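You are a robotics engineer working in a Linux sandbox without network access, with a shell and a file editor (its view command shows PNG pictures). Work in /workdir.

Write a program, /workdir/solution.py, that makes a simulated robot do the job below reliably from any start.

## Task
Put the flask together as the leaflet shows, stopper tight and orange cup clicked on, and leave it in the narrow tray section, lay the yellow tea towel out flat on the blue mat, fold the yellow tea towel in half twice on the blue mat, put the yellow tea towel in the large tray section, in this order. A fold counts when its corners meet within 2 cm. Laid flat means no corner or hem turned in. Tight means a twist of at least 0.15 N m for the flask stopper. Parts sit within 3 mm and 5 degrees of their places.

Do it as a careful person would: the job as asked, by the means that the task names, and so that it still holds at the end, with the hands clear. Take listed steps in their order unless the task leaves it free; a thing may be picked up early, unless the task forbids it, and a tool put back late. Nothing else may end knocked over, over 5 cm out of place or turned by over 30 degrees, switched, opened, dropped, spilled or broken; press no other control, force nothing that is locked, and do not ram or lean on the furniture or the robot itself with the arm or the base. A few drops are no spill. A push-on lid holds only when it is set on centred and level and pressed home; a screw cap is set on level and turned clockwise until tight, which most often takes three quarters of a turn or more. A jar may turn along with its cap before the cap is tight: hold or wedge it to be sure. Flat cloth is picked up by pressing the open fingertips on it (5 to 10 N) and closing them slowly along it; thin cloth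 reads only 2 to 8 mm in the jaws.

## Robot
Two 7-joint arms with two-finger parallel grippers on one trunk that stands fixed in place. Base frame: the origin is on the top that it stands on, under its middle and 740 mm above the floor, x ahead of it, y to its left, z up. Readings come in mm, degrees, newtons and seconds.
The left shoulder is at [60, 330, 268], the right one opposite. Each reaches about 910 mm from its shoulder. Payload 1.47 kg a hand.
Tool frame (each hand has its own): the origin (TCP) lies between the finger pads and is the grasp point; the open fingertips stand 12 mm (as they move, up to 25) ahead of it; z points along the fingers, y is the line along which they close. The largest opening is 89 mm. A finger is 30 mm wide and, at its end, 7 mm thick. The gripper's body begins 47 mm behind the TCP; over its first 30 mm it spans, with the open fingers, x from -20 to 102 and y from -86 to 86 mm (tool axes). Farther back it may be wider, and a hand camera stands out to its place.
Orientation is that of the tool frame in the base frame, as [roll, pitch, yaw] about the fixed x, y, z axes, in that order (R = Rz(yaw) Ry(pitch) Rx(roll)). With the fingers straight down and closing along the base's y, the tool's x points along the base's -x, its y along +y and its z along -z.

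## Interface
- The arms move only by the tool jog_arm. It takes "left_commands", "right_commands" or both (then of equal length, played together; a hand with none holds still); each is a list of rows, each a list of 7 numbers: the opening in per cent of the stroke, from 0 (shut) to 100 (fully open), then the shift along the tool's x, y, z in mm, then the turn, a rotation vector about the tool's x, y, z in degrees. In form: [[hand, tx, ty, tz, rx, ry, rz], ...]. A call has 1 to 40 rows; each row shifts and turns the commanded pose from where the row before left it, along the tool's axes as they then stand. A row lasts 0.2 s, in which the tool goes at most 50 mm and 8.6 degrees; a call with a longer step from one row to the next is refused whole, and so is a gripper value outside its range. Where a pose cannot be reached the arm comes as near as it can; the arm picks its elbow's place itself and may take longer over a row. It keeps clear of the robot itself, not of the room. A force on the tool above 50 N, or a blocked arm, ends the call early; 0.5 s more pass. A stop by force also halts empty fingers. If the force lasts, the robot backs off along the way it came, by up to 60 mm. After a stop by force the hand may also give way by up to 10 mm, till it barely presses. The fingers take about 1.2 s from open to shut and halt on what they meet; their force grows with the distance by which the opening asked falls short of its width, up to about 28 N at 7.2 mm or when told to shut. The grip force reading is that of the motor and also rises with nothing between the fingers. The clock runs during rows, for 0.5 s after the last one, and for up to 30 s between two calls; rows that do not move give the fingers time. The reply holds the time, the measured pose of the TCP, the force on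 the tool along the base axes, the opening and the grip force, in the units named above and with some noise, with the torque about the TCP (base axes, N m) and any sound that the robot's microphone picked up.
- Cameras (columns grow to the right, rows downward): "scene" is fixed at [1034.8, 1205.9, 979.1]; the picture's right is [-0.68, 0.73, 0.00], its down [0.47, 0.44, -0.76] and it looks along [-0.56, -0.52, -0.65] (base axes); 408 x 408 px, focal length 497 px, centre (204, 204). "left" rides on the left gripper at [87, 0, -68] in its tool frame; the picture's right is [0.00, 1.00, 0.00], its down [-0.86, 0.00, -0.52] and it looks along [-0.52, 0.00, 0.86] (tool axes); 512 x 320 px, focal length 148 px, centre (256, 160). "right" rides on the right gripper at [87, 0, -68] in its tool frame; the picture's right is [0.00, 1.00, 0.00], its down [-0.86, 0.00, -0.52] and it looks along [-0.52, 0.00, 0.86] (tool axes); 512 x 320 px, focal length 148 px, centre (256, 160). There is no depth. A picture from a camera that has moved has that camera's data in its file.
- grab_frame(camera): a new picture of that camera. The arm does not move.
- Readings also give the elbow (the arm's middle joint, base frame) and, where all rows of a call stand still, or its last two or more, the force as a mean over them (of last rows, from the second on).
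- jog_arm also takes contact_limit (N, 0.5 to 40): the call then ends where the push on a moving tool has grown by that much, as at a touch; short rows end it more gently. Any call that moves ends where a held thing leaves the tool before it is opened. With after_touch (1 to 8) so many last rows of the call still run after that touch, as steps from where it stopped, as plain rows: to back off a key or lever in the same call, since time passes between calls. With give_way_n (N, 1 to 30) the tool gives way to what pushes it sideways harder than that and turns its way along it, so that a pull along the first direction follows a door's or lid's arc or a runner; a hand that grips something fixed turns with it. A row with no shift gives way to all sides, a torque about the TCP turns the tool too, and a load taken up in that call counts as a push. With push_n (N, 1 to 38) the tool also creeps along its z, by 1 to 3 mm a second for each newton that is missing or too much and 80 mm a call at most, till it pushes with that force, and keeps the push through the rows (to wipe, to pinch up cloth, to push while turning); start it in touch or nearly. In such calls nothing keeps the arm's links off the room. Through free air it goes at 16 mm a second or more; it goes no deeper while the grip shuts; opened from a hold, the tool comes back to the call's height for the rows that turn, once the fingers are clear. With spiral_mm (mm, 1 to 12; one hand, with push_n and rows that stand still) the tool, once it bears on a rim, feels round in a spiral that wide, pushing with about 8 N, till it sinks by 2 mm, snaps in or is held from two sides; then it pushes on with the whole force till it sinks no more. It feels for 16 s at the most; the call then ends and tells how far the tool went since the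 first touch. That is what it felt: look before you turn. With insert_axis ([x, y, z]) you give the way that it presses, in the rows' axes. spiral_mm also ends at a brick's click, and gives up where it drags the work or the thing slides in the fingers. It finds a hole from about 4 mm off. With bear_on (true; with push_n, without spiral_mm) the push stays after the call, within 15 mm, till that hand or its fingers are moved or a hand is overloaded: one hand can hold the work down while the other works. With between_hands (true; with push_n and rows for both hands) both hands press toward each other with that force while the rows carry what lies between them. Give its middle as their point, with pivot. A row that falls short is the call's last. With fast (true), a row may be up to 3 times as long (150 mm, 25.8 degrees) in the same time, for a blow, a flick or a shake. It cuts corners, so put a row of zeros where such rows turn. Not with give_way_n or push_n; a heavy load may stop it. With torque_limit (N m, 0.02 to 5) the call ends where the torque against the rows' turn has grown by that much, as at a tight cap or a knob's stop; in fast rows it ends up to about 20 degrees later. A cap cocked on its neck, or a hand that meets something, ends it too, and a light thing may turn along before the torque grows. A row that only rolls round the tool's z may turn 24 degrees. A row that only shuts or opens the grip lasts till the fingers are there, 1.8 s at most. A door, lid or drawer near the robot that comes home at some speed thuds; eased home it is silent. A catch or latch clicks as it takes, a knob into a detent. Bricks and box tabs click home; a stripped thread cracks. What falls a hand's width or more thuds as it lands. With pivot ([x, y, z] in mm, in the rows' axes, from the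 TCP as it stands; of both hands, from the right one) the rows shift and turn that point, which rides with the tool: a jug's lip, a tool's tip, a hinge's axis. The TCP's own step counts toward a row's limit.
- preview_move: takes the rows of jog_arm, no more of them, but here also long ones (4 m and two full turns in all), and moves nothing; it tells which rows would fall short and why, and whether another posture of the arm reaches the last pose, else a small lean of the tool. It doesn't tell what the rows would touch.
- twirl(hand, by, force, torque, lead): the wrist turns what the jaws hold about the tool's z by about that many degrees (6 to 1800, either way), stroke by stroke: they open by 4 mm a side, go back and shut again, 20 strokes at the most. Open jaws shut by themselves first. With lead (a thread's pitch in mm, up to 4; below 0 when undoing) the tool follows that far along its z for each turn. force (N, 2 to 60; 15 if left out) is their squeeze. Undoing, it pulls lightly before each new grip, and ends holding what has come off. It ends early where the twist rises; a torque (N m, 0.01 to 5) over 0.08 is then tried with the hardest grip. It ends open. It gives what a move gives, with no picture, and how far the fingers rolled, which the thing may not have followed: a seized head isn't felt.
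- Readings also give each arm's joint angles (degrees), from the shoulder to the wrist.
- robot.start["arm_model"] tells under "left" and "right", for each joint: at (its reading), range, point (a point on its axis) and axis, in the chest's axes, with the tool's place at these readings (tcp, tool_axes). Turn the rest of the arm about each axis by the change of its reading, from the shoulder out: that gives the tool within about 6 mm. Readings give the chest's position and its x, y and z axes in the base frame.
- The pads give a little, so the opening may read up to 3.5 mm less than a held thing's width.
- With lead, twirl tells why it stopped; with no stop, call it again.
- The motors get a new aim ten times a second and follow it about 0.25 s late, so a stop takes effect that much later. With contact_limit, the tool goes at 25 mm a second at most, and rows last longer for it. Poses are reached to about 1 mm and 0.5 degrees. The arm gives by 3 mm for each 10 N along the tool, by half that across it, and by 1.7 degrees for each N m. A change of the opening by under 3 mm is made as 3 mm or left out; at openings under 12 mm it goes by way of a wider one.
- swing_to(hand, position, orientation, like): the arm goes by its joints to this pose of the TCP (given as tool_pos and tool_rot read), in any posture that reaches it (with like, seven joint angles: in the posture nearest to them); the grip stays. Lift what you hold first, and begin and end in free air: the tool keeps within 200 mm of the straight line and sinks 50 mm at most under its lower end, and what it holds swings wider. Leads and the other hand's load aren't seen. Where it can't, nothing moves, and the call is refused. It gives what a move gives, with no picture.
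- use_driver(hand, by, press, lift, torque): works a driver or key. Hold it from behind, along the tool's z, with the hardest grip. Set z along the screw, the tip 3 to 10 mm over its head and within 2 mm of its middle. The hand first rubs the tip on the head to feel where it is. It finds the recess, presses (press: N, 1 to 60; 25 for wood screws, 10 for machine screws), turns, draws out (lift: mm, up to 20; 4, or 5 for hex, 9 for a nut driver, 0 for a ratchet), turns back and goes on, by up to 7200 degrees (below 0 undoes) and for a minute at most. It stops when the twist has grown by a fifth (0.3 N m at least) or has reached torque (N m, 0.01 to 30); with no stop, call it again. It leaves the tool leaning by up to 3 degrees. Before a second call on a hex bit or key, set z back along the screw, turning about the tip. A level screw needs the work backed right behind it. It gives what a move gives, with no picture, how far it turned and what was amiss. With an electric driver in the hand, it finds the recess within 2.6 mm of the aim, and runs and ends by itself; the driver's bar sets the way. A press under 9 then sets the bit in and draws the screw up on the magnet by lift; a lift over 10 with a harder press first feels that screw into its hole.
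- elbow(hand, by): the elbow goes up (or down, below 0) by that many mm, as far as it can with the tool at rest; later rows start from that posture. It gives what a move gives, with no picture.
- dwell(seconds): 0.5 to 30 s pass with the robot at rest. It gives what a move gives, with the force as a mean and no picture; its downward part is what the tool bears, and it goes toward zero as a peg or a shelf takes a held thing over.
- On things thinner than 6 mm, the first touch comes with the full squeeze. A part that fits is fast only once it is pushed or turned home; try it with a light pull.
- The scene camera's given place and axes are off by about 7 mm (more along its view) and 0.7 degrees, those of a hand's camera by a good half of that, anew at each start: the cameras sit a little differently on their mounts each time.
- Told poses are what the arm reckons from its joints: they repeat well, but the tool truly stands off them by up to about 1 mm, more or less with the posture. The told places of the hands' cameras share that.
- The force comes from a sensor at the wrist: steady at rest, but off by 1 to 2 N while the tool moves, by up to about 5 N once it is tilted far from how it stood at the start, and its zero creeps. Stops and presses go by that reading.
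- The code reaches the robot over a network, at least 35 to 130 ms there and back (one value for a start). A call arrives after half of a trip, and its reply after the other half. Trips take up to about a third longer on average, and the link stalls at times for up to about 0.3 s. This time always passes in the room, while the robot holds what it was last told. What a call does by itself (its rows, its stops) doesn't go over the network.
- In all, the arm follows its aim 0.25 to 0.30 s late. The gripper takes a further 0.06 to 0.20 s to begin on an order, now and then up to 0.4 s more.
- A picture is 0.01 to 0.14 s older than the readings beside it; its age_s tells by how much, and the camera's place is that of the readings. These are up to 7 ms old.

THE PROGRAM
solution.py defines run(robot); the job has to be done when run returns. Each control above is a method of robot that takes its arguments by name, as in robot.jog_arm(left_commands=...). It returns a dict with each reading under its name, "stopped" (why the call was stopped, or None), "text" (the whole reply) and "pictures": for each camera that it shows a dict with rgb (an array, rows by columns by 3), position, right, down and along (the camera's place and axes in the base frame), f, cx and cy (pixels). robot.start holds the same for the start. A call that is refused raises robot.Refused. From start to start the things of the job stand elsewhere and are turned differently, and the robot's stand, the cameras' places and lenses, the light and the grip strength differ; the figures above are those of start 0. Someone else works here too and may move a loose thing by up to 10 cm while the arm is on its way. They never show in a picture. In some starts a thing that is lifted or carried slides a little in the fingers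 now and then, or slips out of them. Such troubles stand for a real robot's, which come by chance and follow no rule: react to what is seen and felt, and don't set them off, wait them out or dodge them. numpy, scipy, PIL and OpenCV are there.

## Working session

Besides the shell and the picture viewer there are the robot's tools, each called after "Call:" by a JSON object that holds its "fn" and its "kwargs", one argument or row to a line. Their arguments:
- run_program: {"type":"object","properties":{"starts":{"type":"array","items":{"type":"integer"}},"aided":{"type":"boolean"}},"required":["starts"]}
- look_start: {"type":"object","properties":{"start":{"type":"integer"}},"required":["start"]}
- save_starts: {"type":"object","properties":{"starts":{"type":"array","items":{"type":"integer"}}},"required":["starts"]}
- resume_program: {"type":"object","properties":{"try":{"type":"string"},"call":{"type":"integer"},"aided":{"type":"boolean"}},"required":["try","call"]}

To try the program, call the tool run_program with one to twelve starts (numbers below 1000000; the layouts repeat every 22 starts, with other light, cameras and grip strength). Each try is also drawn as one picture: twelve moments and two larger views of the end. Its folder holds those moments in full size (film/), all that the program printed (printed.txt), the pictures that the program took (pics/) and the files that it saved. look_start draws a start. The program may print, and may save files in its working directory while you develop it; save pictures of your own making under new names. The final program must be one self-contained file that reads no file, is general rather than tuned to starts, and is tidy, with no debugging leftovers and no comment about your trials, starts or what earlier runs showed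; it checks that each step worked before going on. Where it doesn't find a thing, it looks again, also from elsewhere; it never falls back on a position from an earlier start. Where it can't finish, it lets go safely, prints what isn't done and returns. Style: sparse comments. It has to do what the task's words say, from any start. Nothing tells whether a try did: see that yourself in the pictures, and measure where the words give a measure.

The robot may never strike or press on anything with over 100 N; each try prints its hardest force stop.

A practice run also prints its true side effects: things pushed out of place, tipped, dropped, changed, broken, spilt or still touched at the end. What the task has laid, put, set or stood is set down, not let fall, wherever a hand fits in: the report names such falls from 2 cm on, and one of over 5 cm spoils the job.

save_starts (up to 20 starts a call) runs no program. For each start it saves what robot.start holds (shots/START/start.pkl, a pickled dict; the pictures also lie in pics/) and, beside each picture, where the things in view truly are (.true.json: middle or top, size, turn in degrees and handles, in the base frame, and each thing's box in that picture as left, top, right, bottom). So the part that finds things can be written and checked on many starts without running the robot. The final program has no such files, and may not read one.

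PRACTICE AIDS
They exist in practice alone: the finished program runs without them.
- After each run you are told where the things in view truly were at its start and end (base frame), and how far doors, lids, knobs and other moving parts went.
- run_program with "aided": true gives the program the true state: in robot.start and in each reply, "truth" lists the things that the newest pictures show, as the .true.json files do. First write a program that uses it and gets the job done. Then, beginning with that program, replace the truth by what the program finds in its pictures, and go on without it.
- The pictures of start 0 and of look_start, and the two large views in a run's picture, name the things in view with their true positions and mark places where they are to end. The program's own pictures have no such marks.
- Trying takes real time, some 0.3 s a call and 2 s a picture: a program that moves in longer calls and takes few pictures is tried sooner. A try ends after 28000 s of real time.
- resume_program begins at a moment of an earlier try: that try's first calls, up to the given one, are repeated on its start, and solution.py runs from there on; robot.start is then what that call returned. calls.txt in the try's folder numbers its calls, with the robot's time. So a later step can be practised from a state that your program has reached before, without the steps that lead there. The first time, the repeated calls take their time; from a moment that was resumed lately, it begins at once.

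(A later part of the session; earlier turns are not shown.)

View /workdir/viz/m.png

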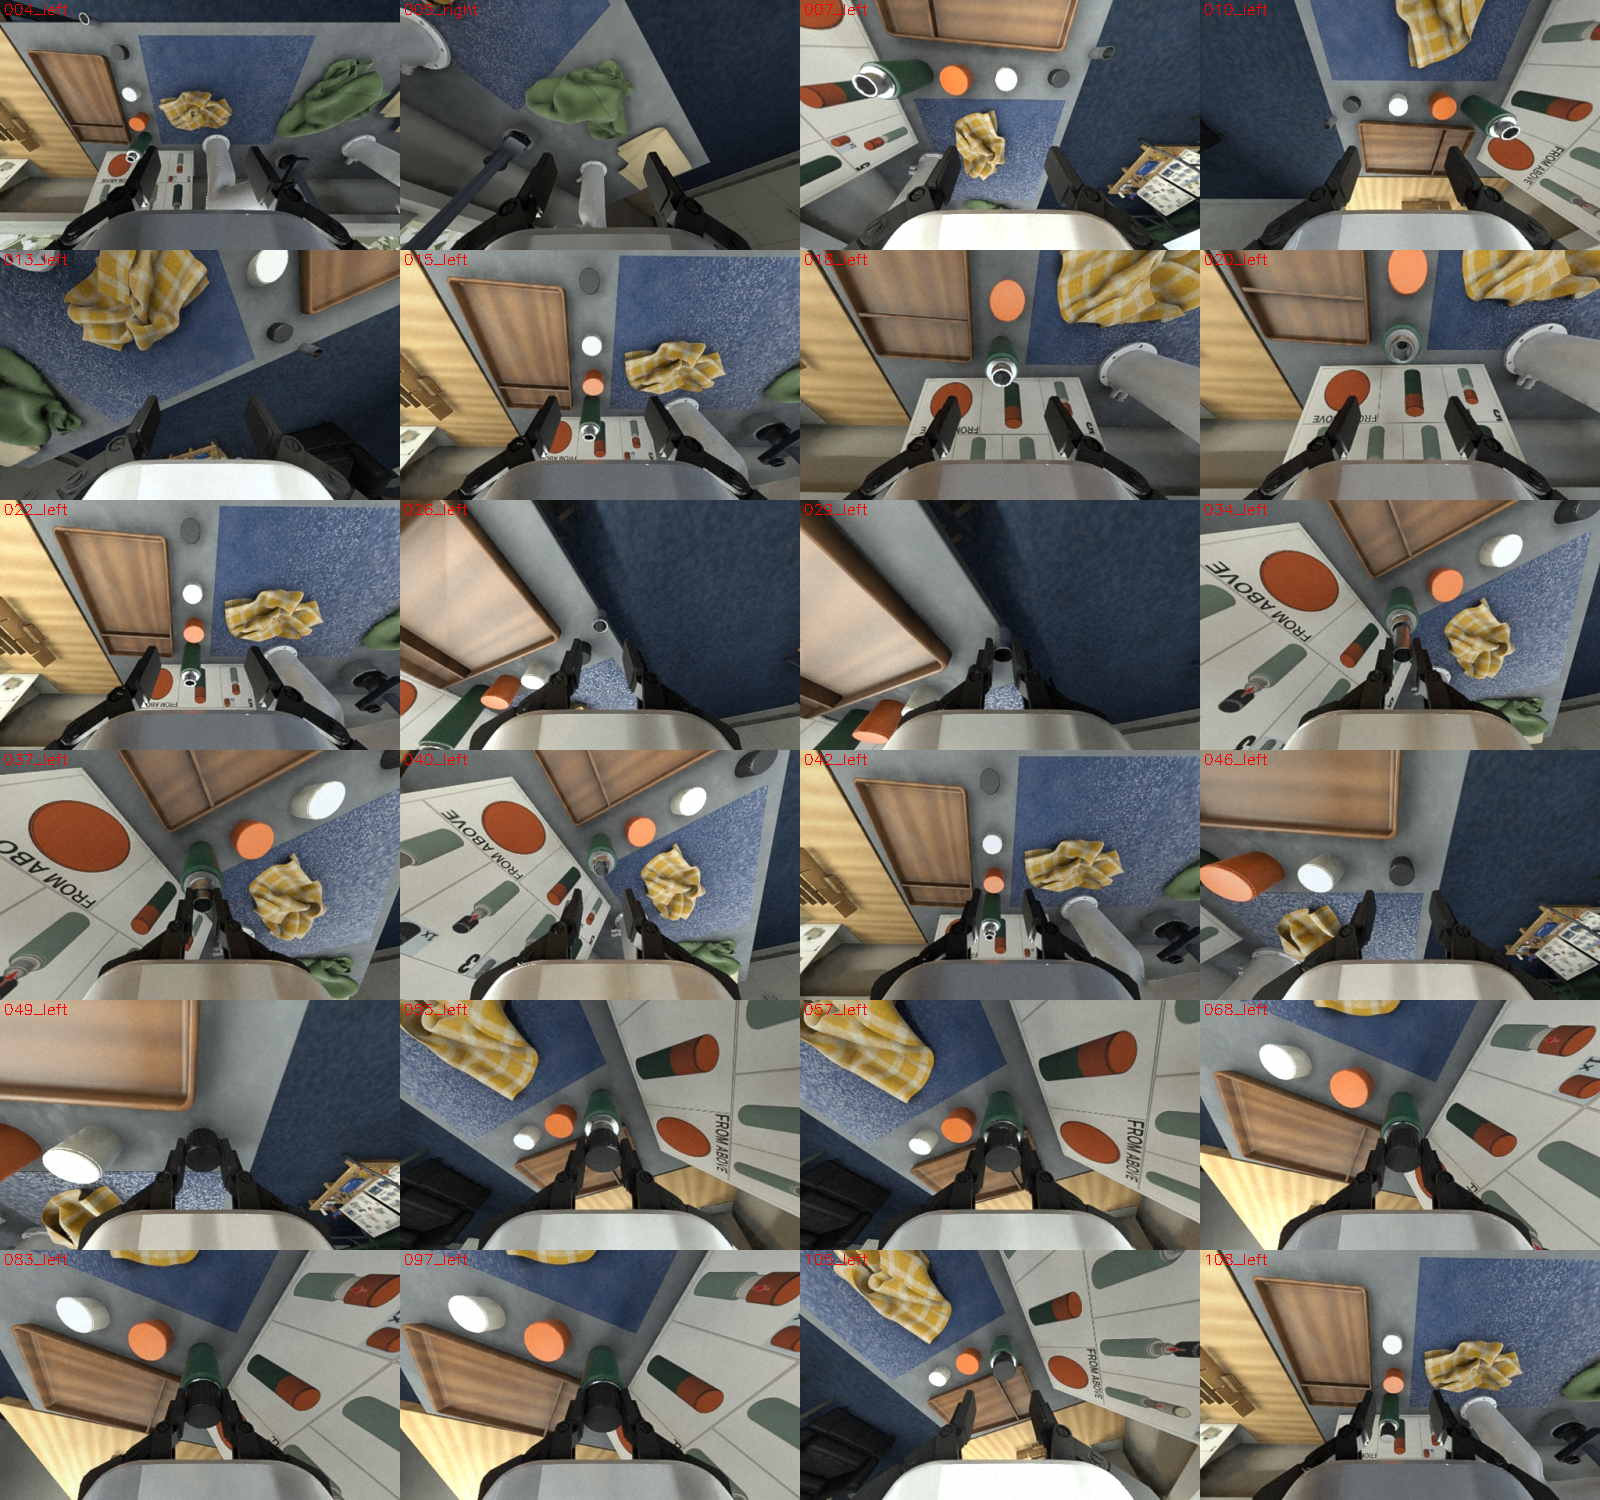

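```bash
cd /workdir
sed 's/ q\[[^]]*\]//; s/jog_arm//' runs/008_start7/trace.txt | cut -c1-130 | awk 'NR>14' | grep -v "push_n': 15" | head -48; python3 - <<'E'
import cv2,numpy as np
def c(f,x,y,w=50,s=5): return cv2.resize(cv2.imread(f)[max(0,y-w):max(0,y-w)+2*w,x-w:x+w],None,fx=s*50/w*0.8,fy=s*50/w*0.8,interpolation=cv2.INTER_CUBIC)
d='runs/008_start2/pics/';e='runs/008_start7/pics/'
r1=[c(d+'018_left.png',256,150),c(d+'020_left.png',258,120),c(d+'040_left.png',256,140),c(d+'007_left.png',110,100,60)]
r2=[c(d+'026_left.png',256,160),c(d+'034_left.png',256,165),c(e+'026_left.png',256,160),c(e+'018_left.png',256,150)]
cv2.imwrite('viz/a.png',np.vstack([np.hstack([cv2.resize(a,(400,400)) for a in r]) for r in (r1,r2)]))
E
```

```text
  [40.8|54]   L p[498.3,586.3,239.6] r[-180,0,60] F[0.3,-0.1,-0.4] M-0.01 w21.6 g27 
  [43.7|60]   L p[128.5,600.2,238.2] r[-180,0,60] F[0.4,0.0,0.0] M-0.02 w21.6 g27 
  [44.6|62]   L p[129.7,602.4,196.8] r[-180,0,60] F[-0.1,-0.2,0.1] M0.0 w21.6 g27 
  [47.2|66]  {'contact_limit': 3} L p[129.5,602.2,161.4] r[-180,0,60] F[0.2,-0.2,-0.2] M-0.02 w21.6 g27 ["stopped in row 9 (left h
   TRUTH tea strainer ([129.0, 602.0, 128.0], 0, 39.0, [107.0, 149.0])
   TRUTH flask body ([129.0, 602.0, 68.0], 0, 78.0, [0.0, 136.0])
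  [48.6|69]   L p[129.7,602.2,161.4] r[-180,0,60] F[0.2,-0.3,0.1] M-0.01 w44.8 g0 
  [49.6|70]   L p[128.5,601.4,230.3] r[-180,0,60] F[0.2,-0.1,-0.1] M-0.02 w44.8 g0 
   TRUTH tea strainer ([129.0, 602.0, 125.0], 0, 42.0, [104.0, 146.0])
   TRUTH flask body ([129.0, 602.0, 68.0], 0, 78.0, [0.0, 136.0])
  [52.0|72]   L p[300.4,621.1,239.2] r[180,0,0] F[0.6,-0.3,0.1] M-0.01 w44.8 g0 
  [55.1|76]   L p[397.6,589.7,240.4] r[180,0,90] F[0.3,-0.1,0.2] M-0.01 w59.6 g0 
  [56.6|78]   L p[397.5,591.4,102.4] r[180,0,90] F[0.2,0.0,0.5] M-0.01 w59.6 g0 
  [58.0|80]   L p[398.5,589.4,35.7] r[180,0,90] F[0.1,-0.2,0.5] M-0.01 w59.6 g0 
  [60.0|83]   L p[398.3,589.5,35.9] r[180,0,90] F[0.0,-0.1,0.5] M0.0 w38.8 g26 
   TRUTH flask stopper ([398.0, 590.0, 16.0], 0, -27.0, [0.0, 31.0])
  [62.0|87]   L p[397.6,589.3,239.8] r[180,0,90] F[-0.5,0.1,-0.2] M-0.02 w38.8 g26 
  [66.2|95]   L p[129.5,602.3,240.0] r[180,0,-124] F[0.2,0.1,-0.2] M0.0 w38.8 g26 
  [67.4|96]   L p[128.5,601.7,178.4] r[180,0,-124] F[0.0,-0.1,-0.2] M0.0 w38.8 g26 
  [68.8|100]  {'contact_limit': 3} L p[128.5,602.5,171.9] r[180,0,-124] F[0.2,-0.2,-0.1] M-0.01 w38.8 g26 ["stopped in row 3 (left
   TRUTH flask stopper ([127.0, 601.0, 151.0], 1, 118.0, [136.0, 167.0])
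   TRUTH flask body ([129.0, 602.0, 68.0], 0, 78.0, [0.0, 136.0])
   TRUTH flask stopper ([129.0, 604.0, 138.0], 0, 166.0, [122.0, 153.0])
   TRUTH flask body ([129.0, 605.0, 68.0], 0, 71.0, [0.0, 136.0])
  [81.0|127]   L p[129.3,605.6,156.6] r[180,1,-77] F[0.2,-0.3,0.0] M0.0 w54.8 g0 
  [89.5|133]   L p[128.4,598.1,153.8] r[-180,0,-124] F[0.1,-0.2,-0.1] M-0.02 w54.8 g0 
  [91.0|135]   L p[128.9,597.9,154.3] r[-180,0,-124] F[-0.3,0.5,0.4] M-0.01 w38.8 g27 
   TRUTH flask stopper ([128.0, 605.0, 136.0], 2, -149.0, [120.0, 152.0])
   TRUTH flask body ([130.0, 603.0, 69.0], 2, 53.0, [0.0, 138.0])
  [102.8|162]   L p[129.9,599.5,150.4] r[-180,0,-76] F[0.3,-0.4,0.0] M-0.02 w54.5 g0 
  [111.2|173]   L p[127.1,600.8,147.3] r[-180,0,-124] F[0.4,-0.1,-0.4] M0.0 w54.5 g0 
  [113.2|177]   L p[127.3,600.6,147.3] r[-180,0,-124] F[0.5,-0.4,0.0] M-0.01 w38.0 g26 
   TRUTH flask stopper ([127.0, 607.0, 134.0], 0, -100.0, [118.0, 149.0])
   TRUTH flask body ([127.0, 607.0, 68.0], 0, -104.0, [0.0, 136.0])
  [125.2|204]   L p[127.7,604.6,144.1] r[-180,0,-76] F[0.4,-0.3,0.0] M0.0 w55.2 g0 
  [133.8|216]   L p[130.2,598.7,142.9] r[-180,0,-124] F[0.8,-1.9,6.1] M-0.08 w56.0 g2 
  [135.6|220]   L p[129.6,602.4,149.4] r[180,0,-124] F[-1.1,-0.4,15.8] M-0.01 w0.0 g22 
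  [137.8|224]   L p[129.2,602.2,149.0] r[180,1,-124] F[0.3,-0.2,0.1] M0.0 w59.6 g0 
  [139.0|227]   L p[129.7,599.1,231.3] r[-180,0,-124] F[0.5,-0.3,-0.4] M-0.01 w59.6 g0 
   TRUTH flask stopper ([165.0, 590.0, 134.0], 1, 65.0, [118.0, 150.0])
   TRUTH flask body ([164.0, 591.0, 69.0], 1, 60.0, [0.0, 137.0])
  [145.6|234]   L p[300.0,620.5,239.1] r[180,0,0] F[0.4,0.0,-0.1] M-0.01 w59.6 g0 
  [148.6|239]   L p[288.5,591.1,240.2] r[180,0,90] F[0.5,-0.2,-0.1] M0.0 w65.6 g0 
  [149.8|241]   L p[287.4,591.1,110.2] r[180,0,90] F[0.2,-0.2,-0.3] M-0.01 w65.6 g0 
  [151.2|243]   L p[289.7,592.7,49.7] r[-180,0,90] F[1.8,-0.7,8.0] M0.01 w67.7 g1 
  [153.1|248]   L p[288.5,590.6,48.0] r[180,0,90] F[0.1,-0.4,1.6] M0.01 w26.4 g20 ['stopped in row 1 (left hand): the held thing l
   TRUTH white cup ([273.0, 587.0, 20.0], 0, 78.0, [0.0, 40.0])
  [154.2|250]   L p[287.7,590.8,95.9] r[180,0,90] F[0.3,-0.1,-0.2] M0.0 w26.4 g20 ['stopped in row 2 (left hand): the held thing l
```

View /workdir/viz/a.png

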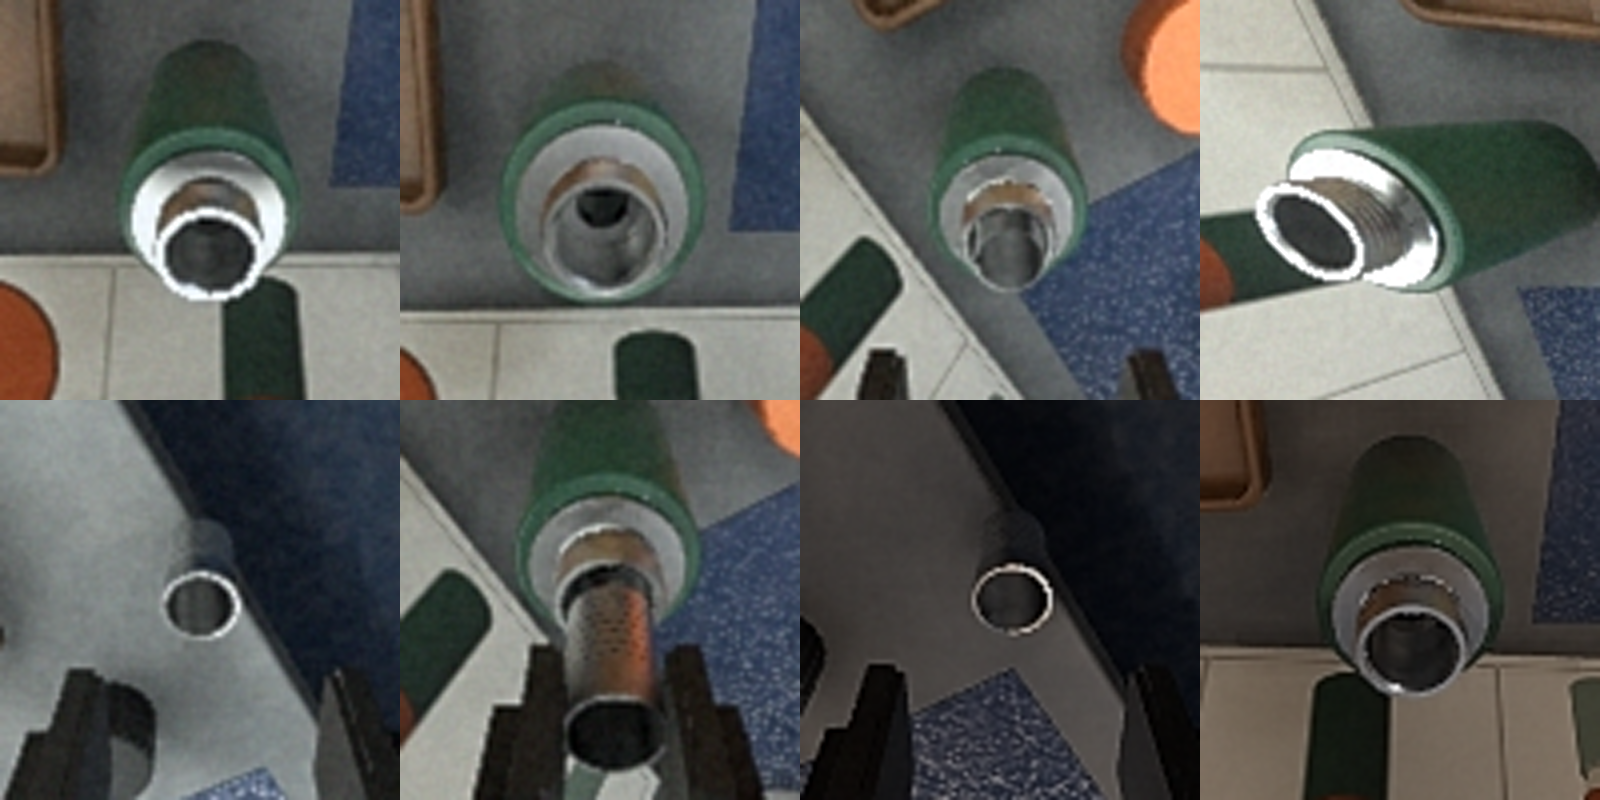

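```bash
cd /workdir && ls && cat mk.sh last.sh && wc -l src/*
```

```text
last.sh
mk.sh
mont.py
pics
runs
shots
solution.py
src
start0
t_cam.py
t_col.py
t_k.py
t_leaf.py
t_ov.py
viz
#!/bin/bash
# usage: mk.sh files...   (dev build)
cd /workdir/src; cat a_head.py b_motion.py c_view.py z_dev.py "$@" > ../solution.py
#!/bin/bash
ls -d /workdir/runs/*/ | sort -V | tail -${1:-1}
   59 src/a_head.py
  179 src/b_motion.py
   48 src/base0.py
   25 src/c_view.py
   33 src/x1.py
   65 src/x2.py
   56 src/x3.py
   81 src/x4.py
   23 src/z_dev.py
  569 total
```

```bash
cd /workdir && cat src/a_head.py src/b_motion.py src/c_view.py src/z_dev.py
```

```text
"""Assemble a flask, then spread, fold and stow a tea towel, with two arms."""
import cv2
import numpy as np
from scipy import ndimage, optimize
from scipy.spatial.transform import Rotation

LEFT, RIGHT = 'left', 'right'
UP = np.array([0.0, 0.0, 1.0])


class Trouble(Exception):
    pass


# ---------------------------------------------------------------- geometry

def unit(v):
    v = np.asarray(v, float)
    return v / (np.linalg.norm(v) + 1e-12)


def dist(a, b):
    return float(np.linalg.norm(np.asarray(a, float) - np.asarray(b, float)))


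def at(xy, z):
    return np.array([xy[0], xy[1], z], float)


def heading(v):
    return float(np.degrees(np.arctan2(v[1], v[0])))


def direction(angle):
    return np.array([np.cos(np.radians(angle)), np.sin(np.radians(angle))])


def wrap(angle, period=360.0):
    return (angle + period / 2) % period - period / 2


def turn(rotvec):
    return Rotation.from_rotvec(rotvec, degrees=True).as_matrix()


def rotvec(matrix):
    return Rotation.from_matrix(matrix).as_rotvec(degrees=True)


def frame(z, x):
    z = unit(z)
    x = unit(np.asarray(x, float) - z * np.dot(x, z))
    return np.column_stack([x, np.cross(z, x), z])


def down(yaw, lean=0.0, toward=0.0):
    """Fingers down, camera on the side `yaw`, tips leaning by `lean` to the side `toward`."""
    return turn(at(direction(toward - 90), 0) * lean) @ frame(-UP, at(direction(yaw), 0))


# ---------------------------------------------------------------- arms

class Chain:
    """Kinematics of one arm in the base frame."""

    def __init__(self, model, chest):
        self.zero = np.array(model['at'], float)
        self.range = np.array(model['range'], float)
        self.points = np.array(model['point'], float) + chest
        self.axes = np.array([unit(a) for a in model['axis']])
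        self.tcp = np.array(model['tcp'], float) + chest
        self.tool = Rotation.from_matrix(np.array(model['tool_axes'], float).T).as_matrix()
        self.base = self.points[0, :2]
        self.sense = np.sign(self.axes[0, 2])

    def forward(self, q):
        rot, shift = np.eye(3), np.zeros(3)
        points, axes = [], []
        steps = Rotation.from_rotvec(self.axes * (q - self.zero)[:, None], degrees=True).as_matrix()
        for point, axis, step in zip(self.points, self.axes, steps):
            points.append(rot @ point + shift)
            axes.append(rot @ axis)
            shift = shift + rot @ (point - step @ point)
            rot = rot @ step
        return rot @ self.tcp + shift, rot @ self.tool, np.array(points), np.array(axes)

    def inverse(self, pos, rot):
        """Joint angles for a pose with the elbow up, or None when out of reach."""
        wrist = pos - 200 * rot[:, 2]
        q = np.array([self.sense * heading(wrist[:2] - self.base), 0, 0, 110, 0, 70, 0], float)
        free = [0, 1, 3, 4, 5, 6]
        for count in range(60):
            p, r, points, axes = self.forward(q)
            if count == 0:
                x = r.T @ rot[:, 0]
                q[6] = heading(x) * np.sign(axes[6] @ r[:, 2])
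                continue
            error = np.r_[pos - p, 200 * np.radians(rotvec(rot @ r.T))]
            if np.linalg.norm(error) < 0.5:
                q[6] = wrap(q[6])
                inside = (q > self.range[:, 0] + 3) & (q < self.range[:, 1] - 3)
                return q if inside.all() else None
            jac = np.vstack([np.cross(axes, p - points).T, 200 * axes.T])[:, free]
            step = np.degrees(np.linalg.solve(jac.T @ jac + 100 * np.eye(6), jac.T @ error))
            q[free] += step * min(1.0, 20 / np.abs(step).max())
        return None

    def roll_between(self, q0, q1):
        rots = [self.forward(q0 + (q1 - q0) * s)[1] for s in np.linspace(0, 1, 9)]
        return sum(rotvec(a.T @ b)[2] for a, b in zip(rots, rots[1:]))


class Arms:
    """Moves the hands to poses given in the base frame."""

    def __init__(self, robot):
        self.robot = robot
        self.state = robot.start
        chest = np.array(robot.start['chest position'], float)
        self.chain = {h: Chain(robot.start['arm_model'][h], chest) for h in (LEFT, RIGHT)} \
            if 'arm_model' in robot.start else load_chains()
        self.grip = {h: self.percent(self.width(h)) if self.width(h) > 9 else 0.0 for h in (LEFT, RIGHT)}

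    def pos(self, hand):
        return np.array(self.state[hand + '_tool_pos'], float)

    def rot(self, hand):
        return Rotation.from_euler('xyz', self.state[hand + '_tool_rot'], degrees=True).as_matrix()

    def joints(self, hand):
        return np.array(self.state[hand + '_joint angles'], float)

    def width(self, hand):
        return float(self.state[hand + '_grip_width'])

    def force(self, hand):
        return np.array(self.state[hand + '_force'], float)

    def outward(self, hand, xy):
        return heading(np.asarray(xy)[:2] - self.chain[hand].base)

    @staticmethod
    def percent(width):
        return float(np.clip(width / 0.89, 0, 100))

    def call(self, name, **args):
        self.state = getattr(self.robot, name)(**args)
        trace(self, name, args)
        return self.state

    def jog(self, rows, **options):
        rows = {h + '_commands': [[float(v) for v in row] for row in r] for h, r in rows.items()}
        return self.call('jog_arm', **rows, **options)

    def still(self, hand, count=1):
        return [[self.grip[hand], 0, 0, 0, 0, 0, 0]] * count

    def set_grip(self, widths):
        for hand, width in widths.items():
            self.grip[hand] = self.percent(width)
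        return self.jog({h: self.still(h) for h in widths})

    def leg(self, hand, start, goal, joints, around):
        """A function from 0..1 to poses, the number of rows it needs, and the joints at its end."""
        (p0, r0), (p1, r1) = start, goal
        chain = self.chain[hand]
        swing = np.cross(UP, r0.T @ r1[:, 2])
        swing = unit(swing) * np.degrees(np.arctan2(np.linalg.norm(swing), r0[:, 2] @ r1[:, 2]))
        roll = rotvec((r0 @ turn(swing)).T @ r1)[2]
        if around or abs(roll) > 20:
            end = chain.inverse(p1, r1)
            if end is not None:
                roll += 360 * round((chain.roll_between(joints, end) - roll) / 360)
                joints = end
        a, b = p0[:2] - chain.base, p1[:2] - chain.base

        def pose(s):
            p = p0 + (p1 - p0) * s
            if around:
                radius = np.linalg.norm(a) * (1 - s) + np.linalg.norm(b) * s
                p[:2] = chain.base + radius * direction(heading(a) * (1 - s) + heading(b) * s)
            return p, r0 @ turn(swing * s) @ turn(UP * roll * s)

        marks = [pose(s)[0] for s in np.linspace(0, 1, 9)]
        length = 8 * max(dist(u, v) for u, v in zip(marks, marks[1:]))
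        return pose, length, np.hypot(np.linalg.norm(swing), roll), joints

    def move(self, ways, step=45.0, around=False, hold=0, **options):
        """Lead each hand through its list of (position, orientation); the hands keep in step."""
        poses = {h: [(self.pos(h), self.rot(h))] for h in ways}
        joints = {h: self.joints(h) for h in ways}
        for goals in zip(*ways.values()):
            legs, count = {}, 1
            for hand, (p, r) in zip(ways, goals):
                start = poses[hand][-1]
                goal = np.asarray(p, float), start[1] if r is None else r
                legs[hand], length, angle, joints[hand] = self.leg(hand, start, goal, joints[hand], around)
                count = max(count, int(np.ceil(length / step)), int(np.ceil(angle / 8.2)))
            for hand in ways:
                poses[hand] += [legs[hand](i / count) for i in range(1, count + 1)]
        rows = {h: [[self.grip[h], *(r0.T @ (p1 - p0)), *rotvec(r0.T @ r1)]
                    for (p0, r0), (p1, r1) in zip(way, way[1:])] + self.still(h, hold)
                for h, way in poses.items()}
        for first in range(0, len(rows[next(iter(rows))]), 40):
            self.jog({h: r[first:first + 40] for h, r in rows.items()}, **options)
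            if self.state['stopped']:
                break
        return all(dist(self.pos(h), poses[h][-1][0]) < 6 for h in ways) and not self.state['stopped']

    def go(self, hand, pos, rot=None, **options):
        return self.move({hand: [(pos, rot)]}, **options)

    def shift(self, hand, offset, **options):
        return self.go(hand, self.pos(hand) + offset, **options)

    def swing(self, hand, pos, rot):
        """Go by the joints to a pose, ending with the elbow up."""
        like = self.chain[hand].inverse(np.asarray(pos, float), rot)
        if like is None:
            return False
        angles = Rotation.from_matrix(rot).as_euler('xyz', degrees=True)
        try:
            self.call('swing_to', hand=hand, position=[float(v) for v in pos],
                      orientation=[float(v) for v in angles], like=[float(v) for v in like])
        except self.robot.Refused as why:
            log('refused', why)
            return False
        return dist(self.pos(hand), pos) < 6

    def tidy(self, hand):
        if abs(self.joints(hand)[2]) > 35:
            self.swing(hand, self.pos(hand), self.rot(hand))

    def look(self, camera):
        reply = self.robot.grab_frame(camera=camera)
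        self.truth = {t['name']: t for t in reply.get('truth', [])}
        return View(reply['pictures'][camera])


# ---------------------------------------------------------------- pictures

class View:
    """A picture with its pinhole camera."""

    def __init__(self, picture):
        self.rgb = np.ascontiguousarray(picture['rgb'])
        self.origin = np.array(picture['position'], float)
        self.axes = np.array([picture['right'], picture['down'], picture['along']], float)
        self.f = float(picture['f'])
        self.centre = np.array([picture['cx'], picture['cy']], float) - 0.5

    def project(self, points):
        local = (np.asarray(points, float) - self.origin) @ self.axes.T
        return self.centre + self.f * local[..., :2] / np.maximum(local[..., 2:], 1e-3)

    def ray(self, pixels):
        flat = (np.asarray(pixels, float) - self.centre) / self.f
        return np.concatenate([flat, np.ones_like(flat[..., :1])], -1) @ self.axes

    def on_plane(self, pixels, z):
        ray = self.ray(pixels)
        return self.origin + ray * (z - self.origin[2]) / ray[..., 2:]


# ---- dev only
import time, pickle
T0 = time.time()
import os
LOG = open('trace.txt', 'a')
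START = int(os.getcwd().split('start')[-1].split('_')[0]) if 'start' in os.getcwd() else 0
def log(*a):
    print(*a, file=LOG, flush=True)
def load_chains():
    s = pickle.load(open('/workdir/shots/1/start.pkl', 'rb'))
    return {h: Chain(s['arm_model'][h], np.array(s['chest position'])) for h in (LEFT, RIGHT)}
NCALL = [0]
def trace(arms, name, args):
    s = arms.state
    hands = [h for h in (LEFT, RIGHT) if h + '_commands' in args or args.get('hand') == h] or [LEFT, RIGHT]
    known = ('t:', 'left_', 'right_', 'chest', 'left joints allow', 'right joints allow', 'stops so far', 'hardest press')
    extra = [l for l in s['text'].split('\n') if not l.startswith(known)]
    opts = {k: v for k, v in args.items() if not k.endswith('_commands') and k not in ('hand', 'position', 'orientation', 'like')}
    line = '  [%.1f|%.0f] %s %s' % (s['t'], time.time() - T0, name, opts or '')
    for h in hands:
        line += ' %s p%s r%s F%s M%s w%.1f g%.0f q%s' % (h[0].upper(), s[h + '_tool_pos'], [round(v) for v in s[h + '_tool_rot']], s[h + '_force'], s[h + '_moment'][2], s[h + '_grip_width'], s[h + '_grasp_force'], [round(v) for v in s[h + '_joint angles']])
    log(line.replace(', ', ','), [e[:150] for e in extra] or '')
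```

```bash
cd /workdir && cat src/x3.py src/x4.py; ls runs; cat shots/0/pics/*scene*.true.json | head -150
```

```text
def pinch(arms, spots, opening=40, push=7):
    for h in spots: arms.grip[h] = arms.percent(opening)
    arms.move({h: [(at(xy, 130), R)] for h, (xy, R) in spots.items()}, around=True)
    arms.move({h: [(at(xy, 34), R)] for h, (xy, R) in spots.items()})
    arms.jog({h: arms.still(h, 6) for h in spots}, push_n=push)
    g = arms.percent(opening)
    for h in spots: arms.grip[h] = 0
    arms.jog({h: [[g * 0.5, 0, 0, 0, 0, 0, 0]] + arms.still(h, 2) for h in spots}, push_n=push)

def pick_yaw(arms, hand, xy, yaw):
    o = arms.outward(hand, xy)
    return o + wrap(yaw - o, 180)

def tool(arms, hand, xy, yaw):
    r = dist(xy[:2], arms.chain[hand].base)
    lean = np.degrees(np.arcsin(np.clip((245 - r) / 247, 0, 0.6)))
    return down(yaw, lean, arms.outward(hand, xy) + 180)

def survey(arms, tag):
    arms.move({LEFT: [(at((330, 330), 360), down(0))], RIGHT: [(at((330, -60), 300), down(50))]}, around=True)
    arms.look(LEFT)
    T = arms.truth['yellow tea towel']; print(tag, T['own_corners'], T['lies_open'], T['top_z'])
    return np.array(T['own_corners']), np.array(T['centre'])

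def release(arms, hands):
    arms.set_grip({h: 45 for h in hands})
    arms.move({h: [(arms.pos(h) + UP * 110, None)] for h in hands})

def tw(arms):
    T = arms.truth['yellow tea towel']; log(T['own_corners'], T['lies_open'], T['top_z'])

def run(robot):
    arms = Arms(robot)
    arms.tidy(LEFT)
    c, m = survey(arms, 'start')
    spots = {}
    for h, j in ((RIGHT, 0), (LEFT, 3)):
        d = unit((m - c[j])[:2]); xy = c[j][:2] + 20 * d
        spots[h] = xy, tool(arms, h, xy, pick_yaw(arms, h, xy, heading(d) + 90))
    pinch(arms, spots, opening=30)
    def both(x, z, span, mid=325):
        return {LEFT: (at((x, mid + span / 2), z), None), RIGHT: (at((x, mid - span / 2), z), None)}
    def way(*pts): return {h: [p[h] for p in pts] for h in (LEFT, RIGHT)}
    arms.move(way(both(400, 200, 300), both(480, 350, 320)), hold=1)
    arms.move(way(both(480, 350, 440)), step=5, contact_limit=3)
    span = arms.pos(LEFT)[1] - arms.pos(RIGHT)[1] - 4
    arms.look('scene'); tw(arms)
    arms.move(way(both(510, 310, span), both(400, 260, span), both(300, 170, span), both(220, 70, span), both(185, 35, span)), step=30)
    arms.look(LEFT); arms.look(RIGHT); tw(arms)
    release(arms, [LEFT, RIGHT])
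    arms.go(RIGHT, at((330, -60), 300), down(50), around=True)
    c, m = survey(arms, 'third')
    arms.look('scene')
    arms.go(LEFT, at((340, 330), 230), down(0))
    arms.look(LEFT)

def tr(arms, *names):
    for n in names:
        t = arms.truth.get(n)
        log('   TRUTH', n, t and (t['centre'], t['tilt'], t['yaw'], t['foot_top_z']))

def fetch(arms, name, yaw, tip, opening):
    t = arms.truth[name]; xy = np.array(t['centre'][:2]); top = t['foot_top_z'][1]
    arms.grip[LEFT] = arms.percent(opening)
    arms.go(LEFT, at(xy, 240), down(yaw), around=True)
    arms.go(LEFT, at(xy, top + 70))
    arms.look(LEFT)
    arms.go(LEFT, at(xy, tip + 24), step=25)
    arms.set_grip({LEFT: 0})
    arms.look(LEFT); tr(arms, name)
    arms.go(LEFT, at(xy, 240), step=35)

def run(robot):
    arms = Arms(robot)
    arms.go(LEFT, at(arms.pos(LEFT), 350))
    arms.move({LEFT: [(at((330, 400), 350), down(0))], RIGHT: [(at((330, -60), 300), down(50))]}, around=True)
    arms.look(LEFT); arms.look(RIGHT)
    arms.go(LEFT, at((300, 600), 230), down(90), around=True); arms.look(LEFT)
    arms.go(LEFT, at((300, 620), 230), down(-90), around=True); arms.look(LEFT)
    arms.go(LEFT, at((380, 480), 200), down(150), around=True); arms.look(LEFT)
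    arms.go(LEFT, at((300, 620), 230), down(0), around=True); arms.look(LEFT)
    F = np.array(arms.truth['flask body']['centre'][:2])
    arms.go(LEFT, at(F, 200), down(0), around=True); arms.look(LEFT)
    arms.go(LEFT, at(F + (-40, 0), 200), down(0)); arms.look(LEFT)
    arms.go(LEFT, at((300, 620), 240), down(0), around=True); arms.look(LEFT)
    fetch(arms, 'tea strainer', 60, 30, 45)
    arms.go(LEFT, at(F, 240), down(60), around=True)
    arms.go(LEFT, at(F, 136 + 54 + 6)); arms.look(LEFT)
    arms.go(LEFT, at(F, 150), step=5, contact_limit=3); arms.look(LEFT); tr(arms, 'tea strainer', 'flask body')
    arms.set_grip({LEFT: 45})
    arms.go(LEFT, at(F, 230)); arms.look(LEFT); tr(arms, 'tea strainer', 'flask body')
    arms.go(LEFT, at((300, 620), 240), down(0), around=True); arms.look(LEFT)
    fetch(arms, 'flask stopper', 90, 12, 60)
    y0 = arms.outward(LEFT, F) + 160
    arms.go(LEFT, at(F, 240), down(y0), around=True)
    arms.go(LEFT, at(F, 136 + 36 + 6)); arms.look(LEFT)
    arms.go(LEFT, at(F, 140), step=5, contact_limit=3); arms.look(LEFT); tr(arms, 'flask stopper', 'flask body')
    for stroke in range(3):
        for k in range(8):
            arms.jog({LEFT: [[0, 0, 0, 0, 0, 0, 13]] * 3}, push_n=15, torque_limit=0.3)
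            if arms.state['stopped']: break
        arms.look(LEFT); tr(arms, 'flask stopper', 'flask body')
        if arms.state['stopped']: break
        z = arms.pos(LEFT)[2] + 4
        arms.set_grip({LEFT: 55})
        arms.go(LEFT, at(F, z), down(y0))
        arms.set_grip({LEFT: 0})
    arms.set_grip({LEFT: 60})
    arms.go(LEFT, at(F, 240)); arms.look(LEFT); tr(arms, 'flask stopper', 'flask body')
    arms.go(LEFT, at((300, 620), 240), down(0), around=True); arms.look(LEFT)
    fetch(arms, 'white cup', 90, 22, 66)
    arms.go(LEFT, at(F, 240), down(60), around=True)
    arms.go(LEFT, at(F, 205)); arms.look(LEFT)
    arms.go(LEFT, at(F, 140), step=5, contact_limit=3); arms.look(LEFT); tr(arms, 'white cup', 'flask body')
    arms.set_grip({LEFT: 66})
    arms.go(LEFT, at(F, 250)); arms.look(LEFT); tr(arms, 'white cup', 'flask body')
    arms.go(LEFT, at((300, 620), 240), down(0), around=True); arms.look(LEFT)
    fetch(arms, 'orange cup', 0, 30, 78)
    arms.go(LEFT, at(F, 240), down(0), around=True)
    arms.go(LEFT, at(F, 220)); arms.look(LEFT)
    arms.go(LEFT, at(F, 140), step=5, contact_limit=3); arms.look(LEFT); tr(arms, 'orange cup', 'flask body')
    for n in (10, 18, 26, 34):
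        arms.jog({LEFT: arms.still(LEFT, 4)}, push_n=n)
        if 'click' in arms.state['text']: break
    arms.look(LEFT); tr(arms, 'orange cup', 'flask body')
    arms.shift(LEFT, UP * 20, step=5)
    arms.call('dwell', seconds=0.5)
    arms.look(LEFT); tr(arms, 'orange cup', 'flask body')
    arms.shift(LEFT, UP * 30, step=15)
    N = arms.truth['narrow tray section']['top']
    arms.go(LEFT, at(N, arms.pos(LEFT)[2]), step=30)
    arms.shift(LEFT, -UP * 60, step=5, contact_limit=4)
    arms.set_grip({LEFT: 80})
    arms.shift(LEFT, UP * 70)
    arms.look(LEFT); tr(arms, 'orange cup', 'flask body', 'white cup', 'flask stopper', 'tea strainer')
    arms.look('scene')
002_start1
004_start1
005_start1
006_start1
006_start2
006_start3
006_start4
007_start4
008_start2
008_start7
{"time_s": 0.0, "things": [{"name": "narrow tray section", "top": [136.0, 811.0, 6.0], "size": [208.0, 78.0], "yaw": 91.0}, {"name": "flask body", "centre": [148.0, 599.0, 69.0], "size": [58.0, 58.0, 136.0], "yaw": 172.0, "tilt": 1, "foot_top_z": [0.0, 138.0], "box": [246, 189, 270, 234]}, {"name": "tea strainer", "centre": [475.0, 618.0, 21.0], "size": [22.0, 22.0, 42.0], "yaw": 49.0, "tilt": 0, "foot_top_z": [0.0, 42.0], "box": [177, 281, 186, 298]}, {"name": "white cup", "centre": [315.0, 630.0, 20.0], "size": [47.0, 46.0, 40.0], "yaw": 86.0, "tilt": 0, "foot_top_z": [0.0, 40.0], "box": [218, 248, 236, 270]}, {"name": "flask stopper", "centre": [421.0, 658.0, 16.0], "size": [39.0, 38.0, 31.0], "yaw": 103.0, "tilt": 0, "foot_top_z": [0.0, 31.0], "box": [200, 278, 215, 297]}, {"name": "orange cup", "centre": [236.0, 651.0, 26.0], "size": [58.0, 57.0, 52.0], "yaw": 92.0, "tilt": 0, "foot_top_z": [0.0, 52.0], "box": [241, 232, 263, 260]}, {"name": "yellow tea towel", "centre": [268.0, 377.0, 19.0],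 "corners": [[335.0, 511.0, 4.0], [307.0, 548.0, 2.0], [201.0, 308.0, 32.0], [321.0, 271.0, 2.0]], "top_z": 52.0, "own_corners": [[317.0, 342.0, 2.0], [230.0, 299.0, 2.0], [272.0, 347.0, 39.0], [307.0, 548.0, 2.0]], "lies_open": 0.26, "box": [137, 185, 213, 247]}, {"name": "blue mat", "top": [267.0, 327.0, 1.0], "size": [510.0, 400.0], "yaw": 90.0}, {"name": "large tray section", "top": [305.0, 814.0, 6.0], "size": [208.0, 248.0], "yaw": 91.0}, {"name": "green shorts", "centre": [281.0, -72.0, 30.0], "corners": [[412.0, -33.0, 12.0], [156.0, 83.0, 4.0], [125.0, 32.0, 20.0], [290.0, -248.0, 21.0]], "top_z": 101.0, "own_corners": [[232.0, -30.0, 1.0], [252.0, -138.0, 1.0], [270.0, -158.0, 35.0], [178.0, -68.0, 2.0]], "lies_open": 0.23, "neck": [308.0, -154.0, 49.0], "box": [39, 127, 139, 176]}]}
```

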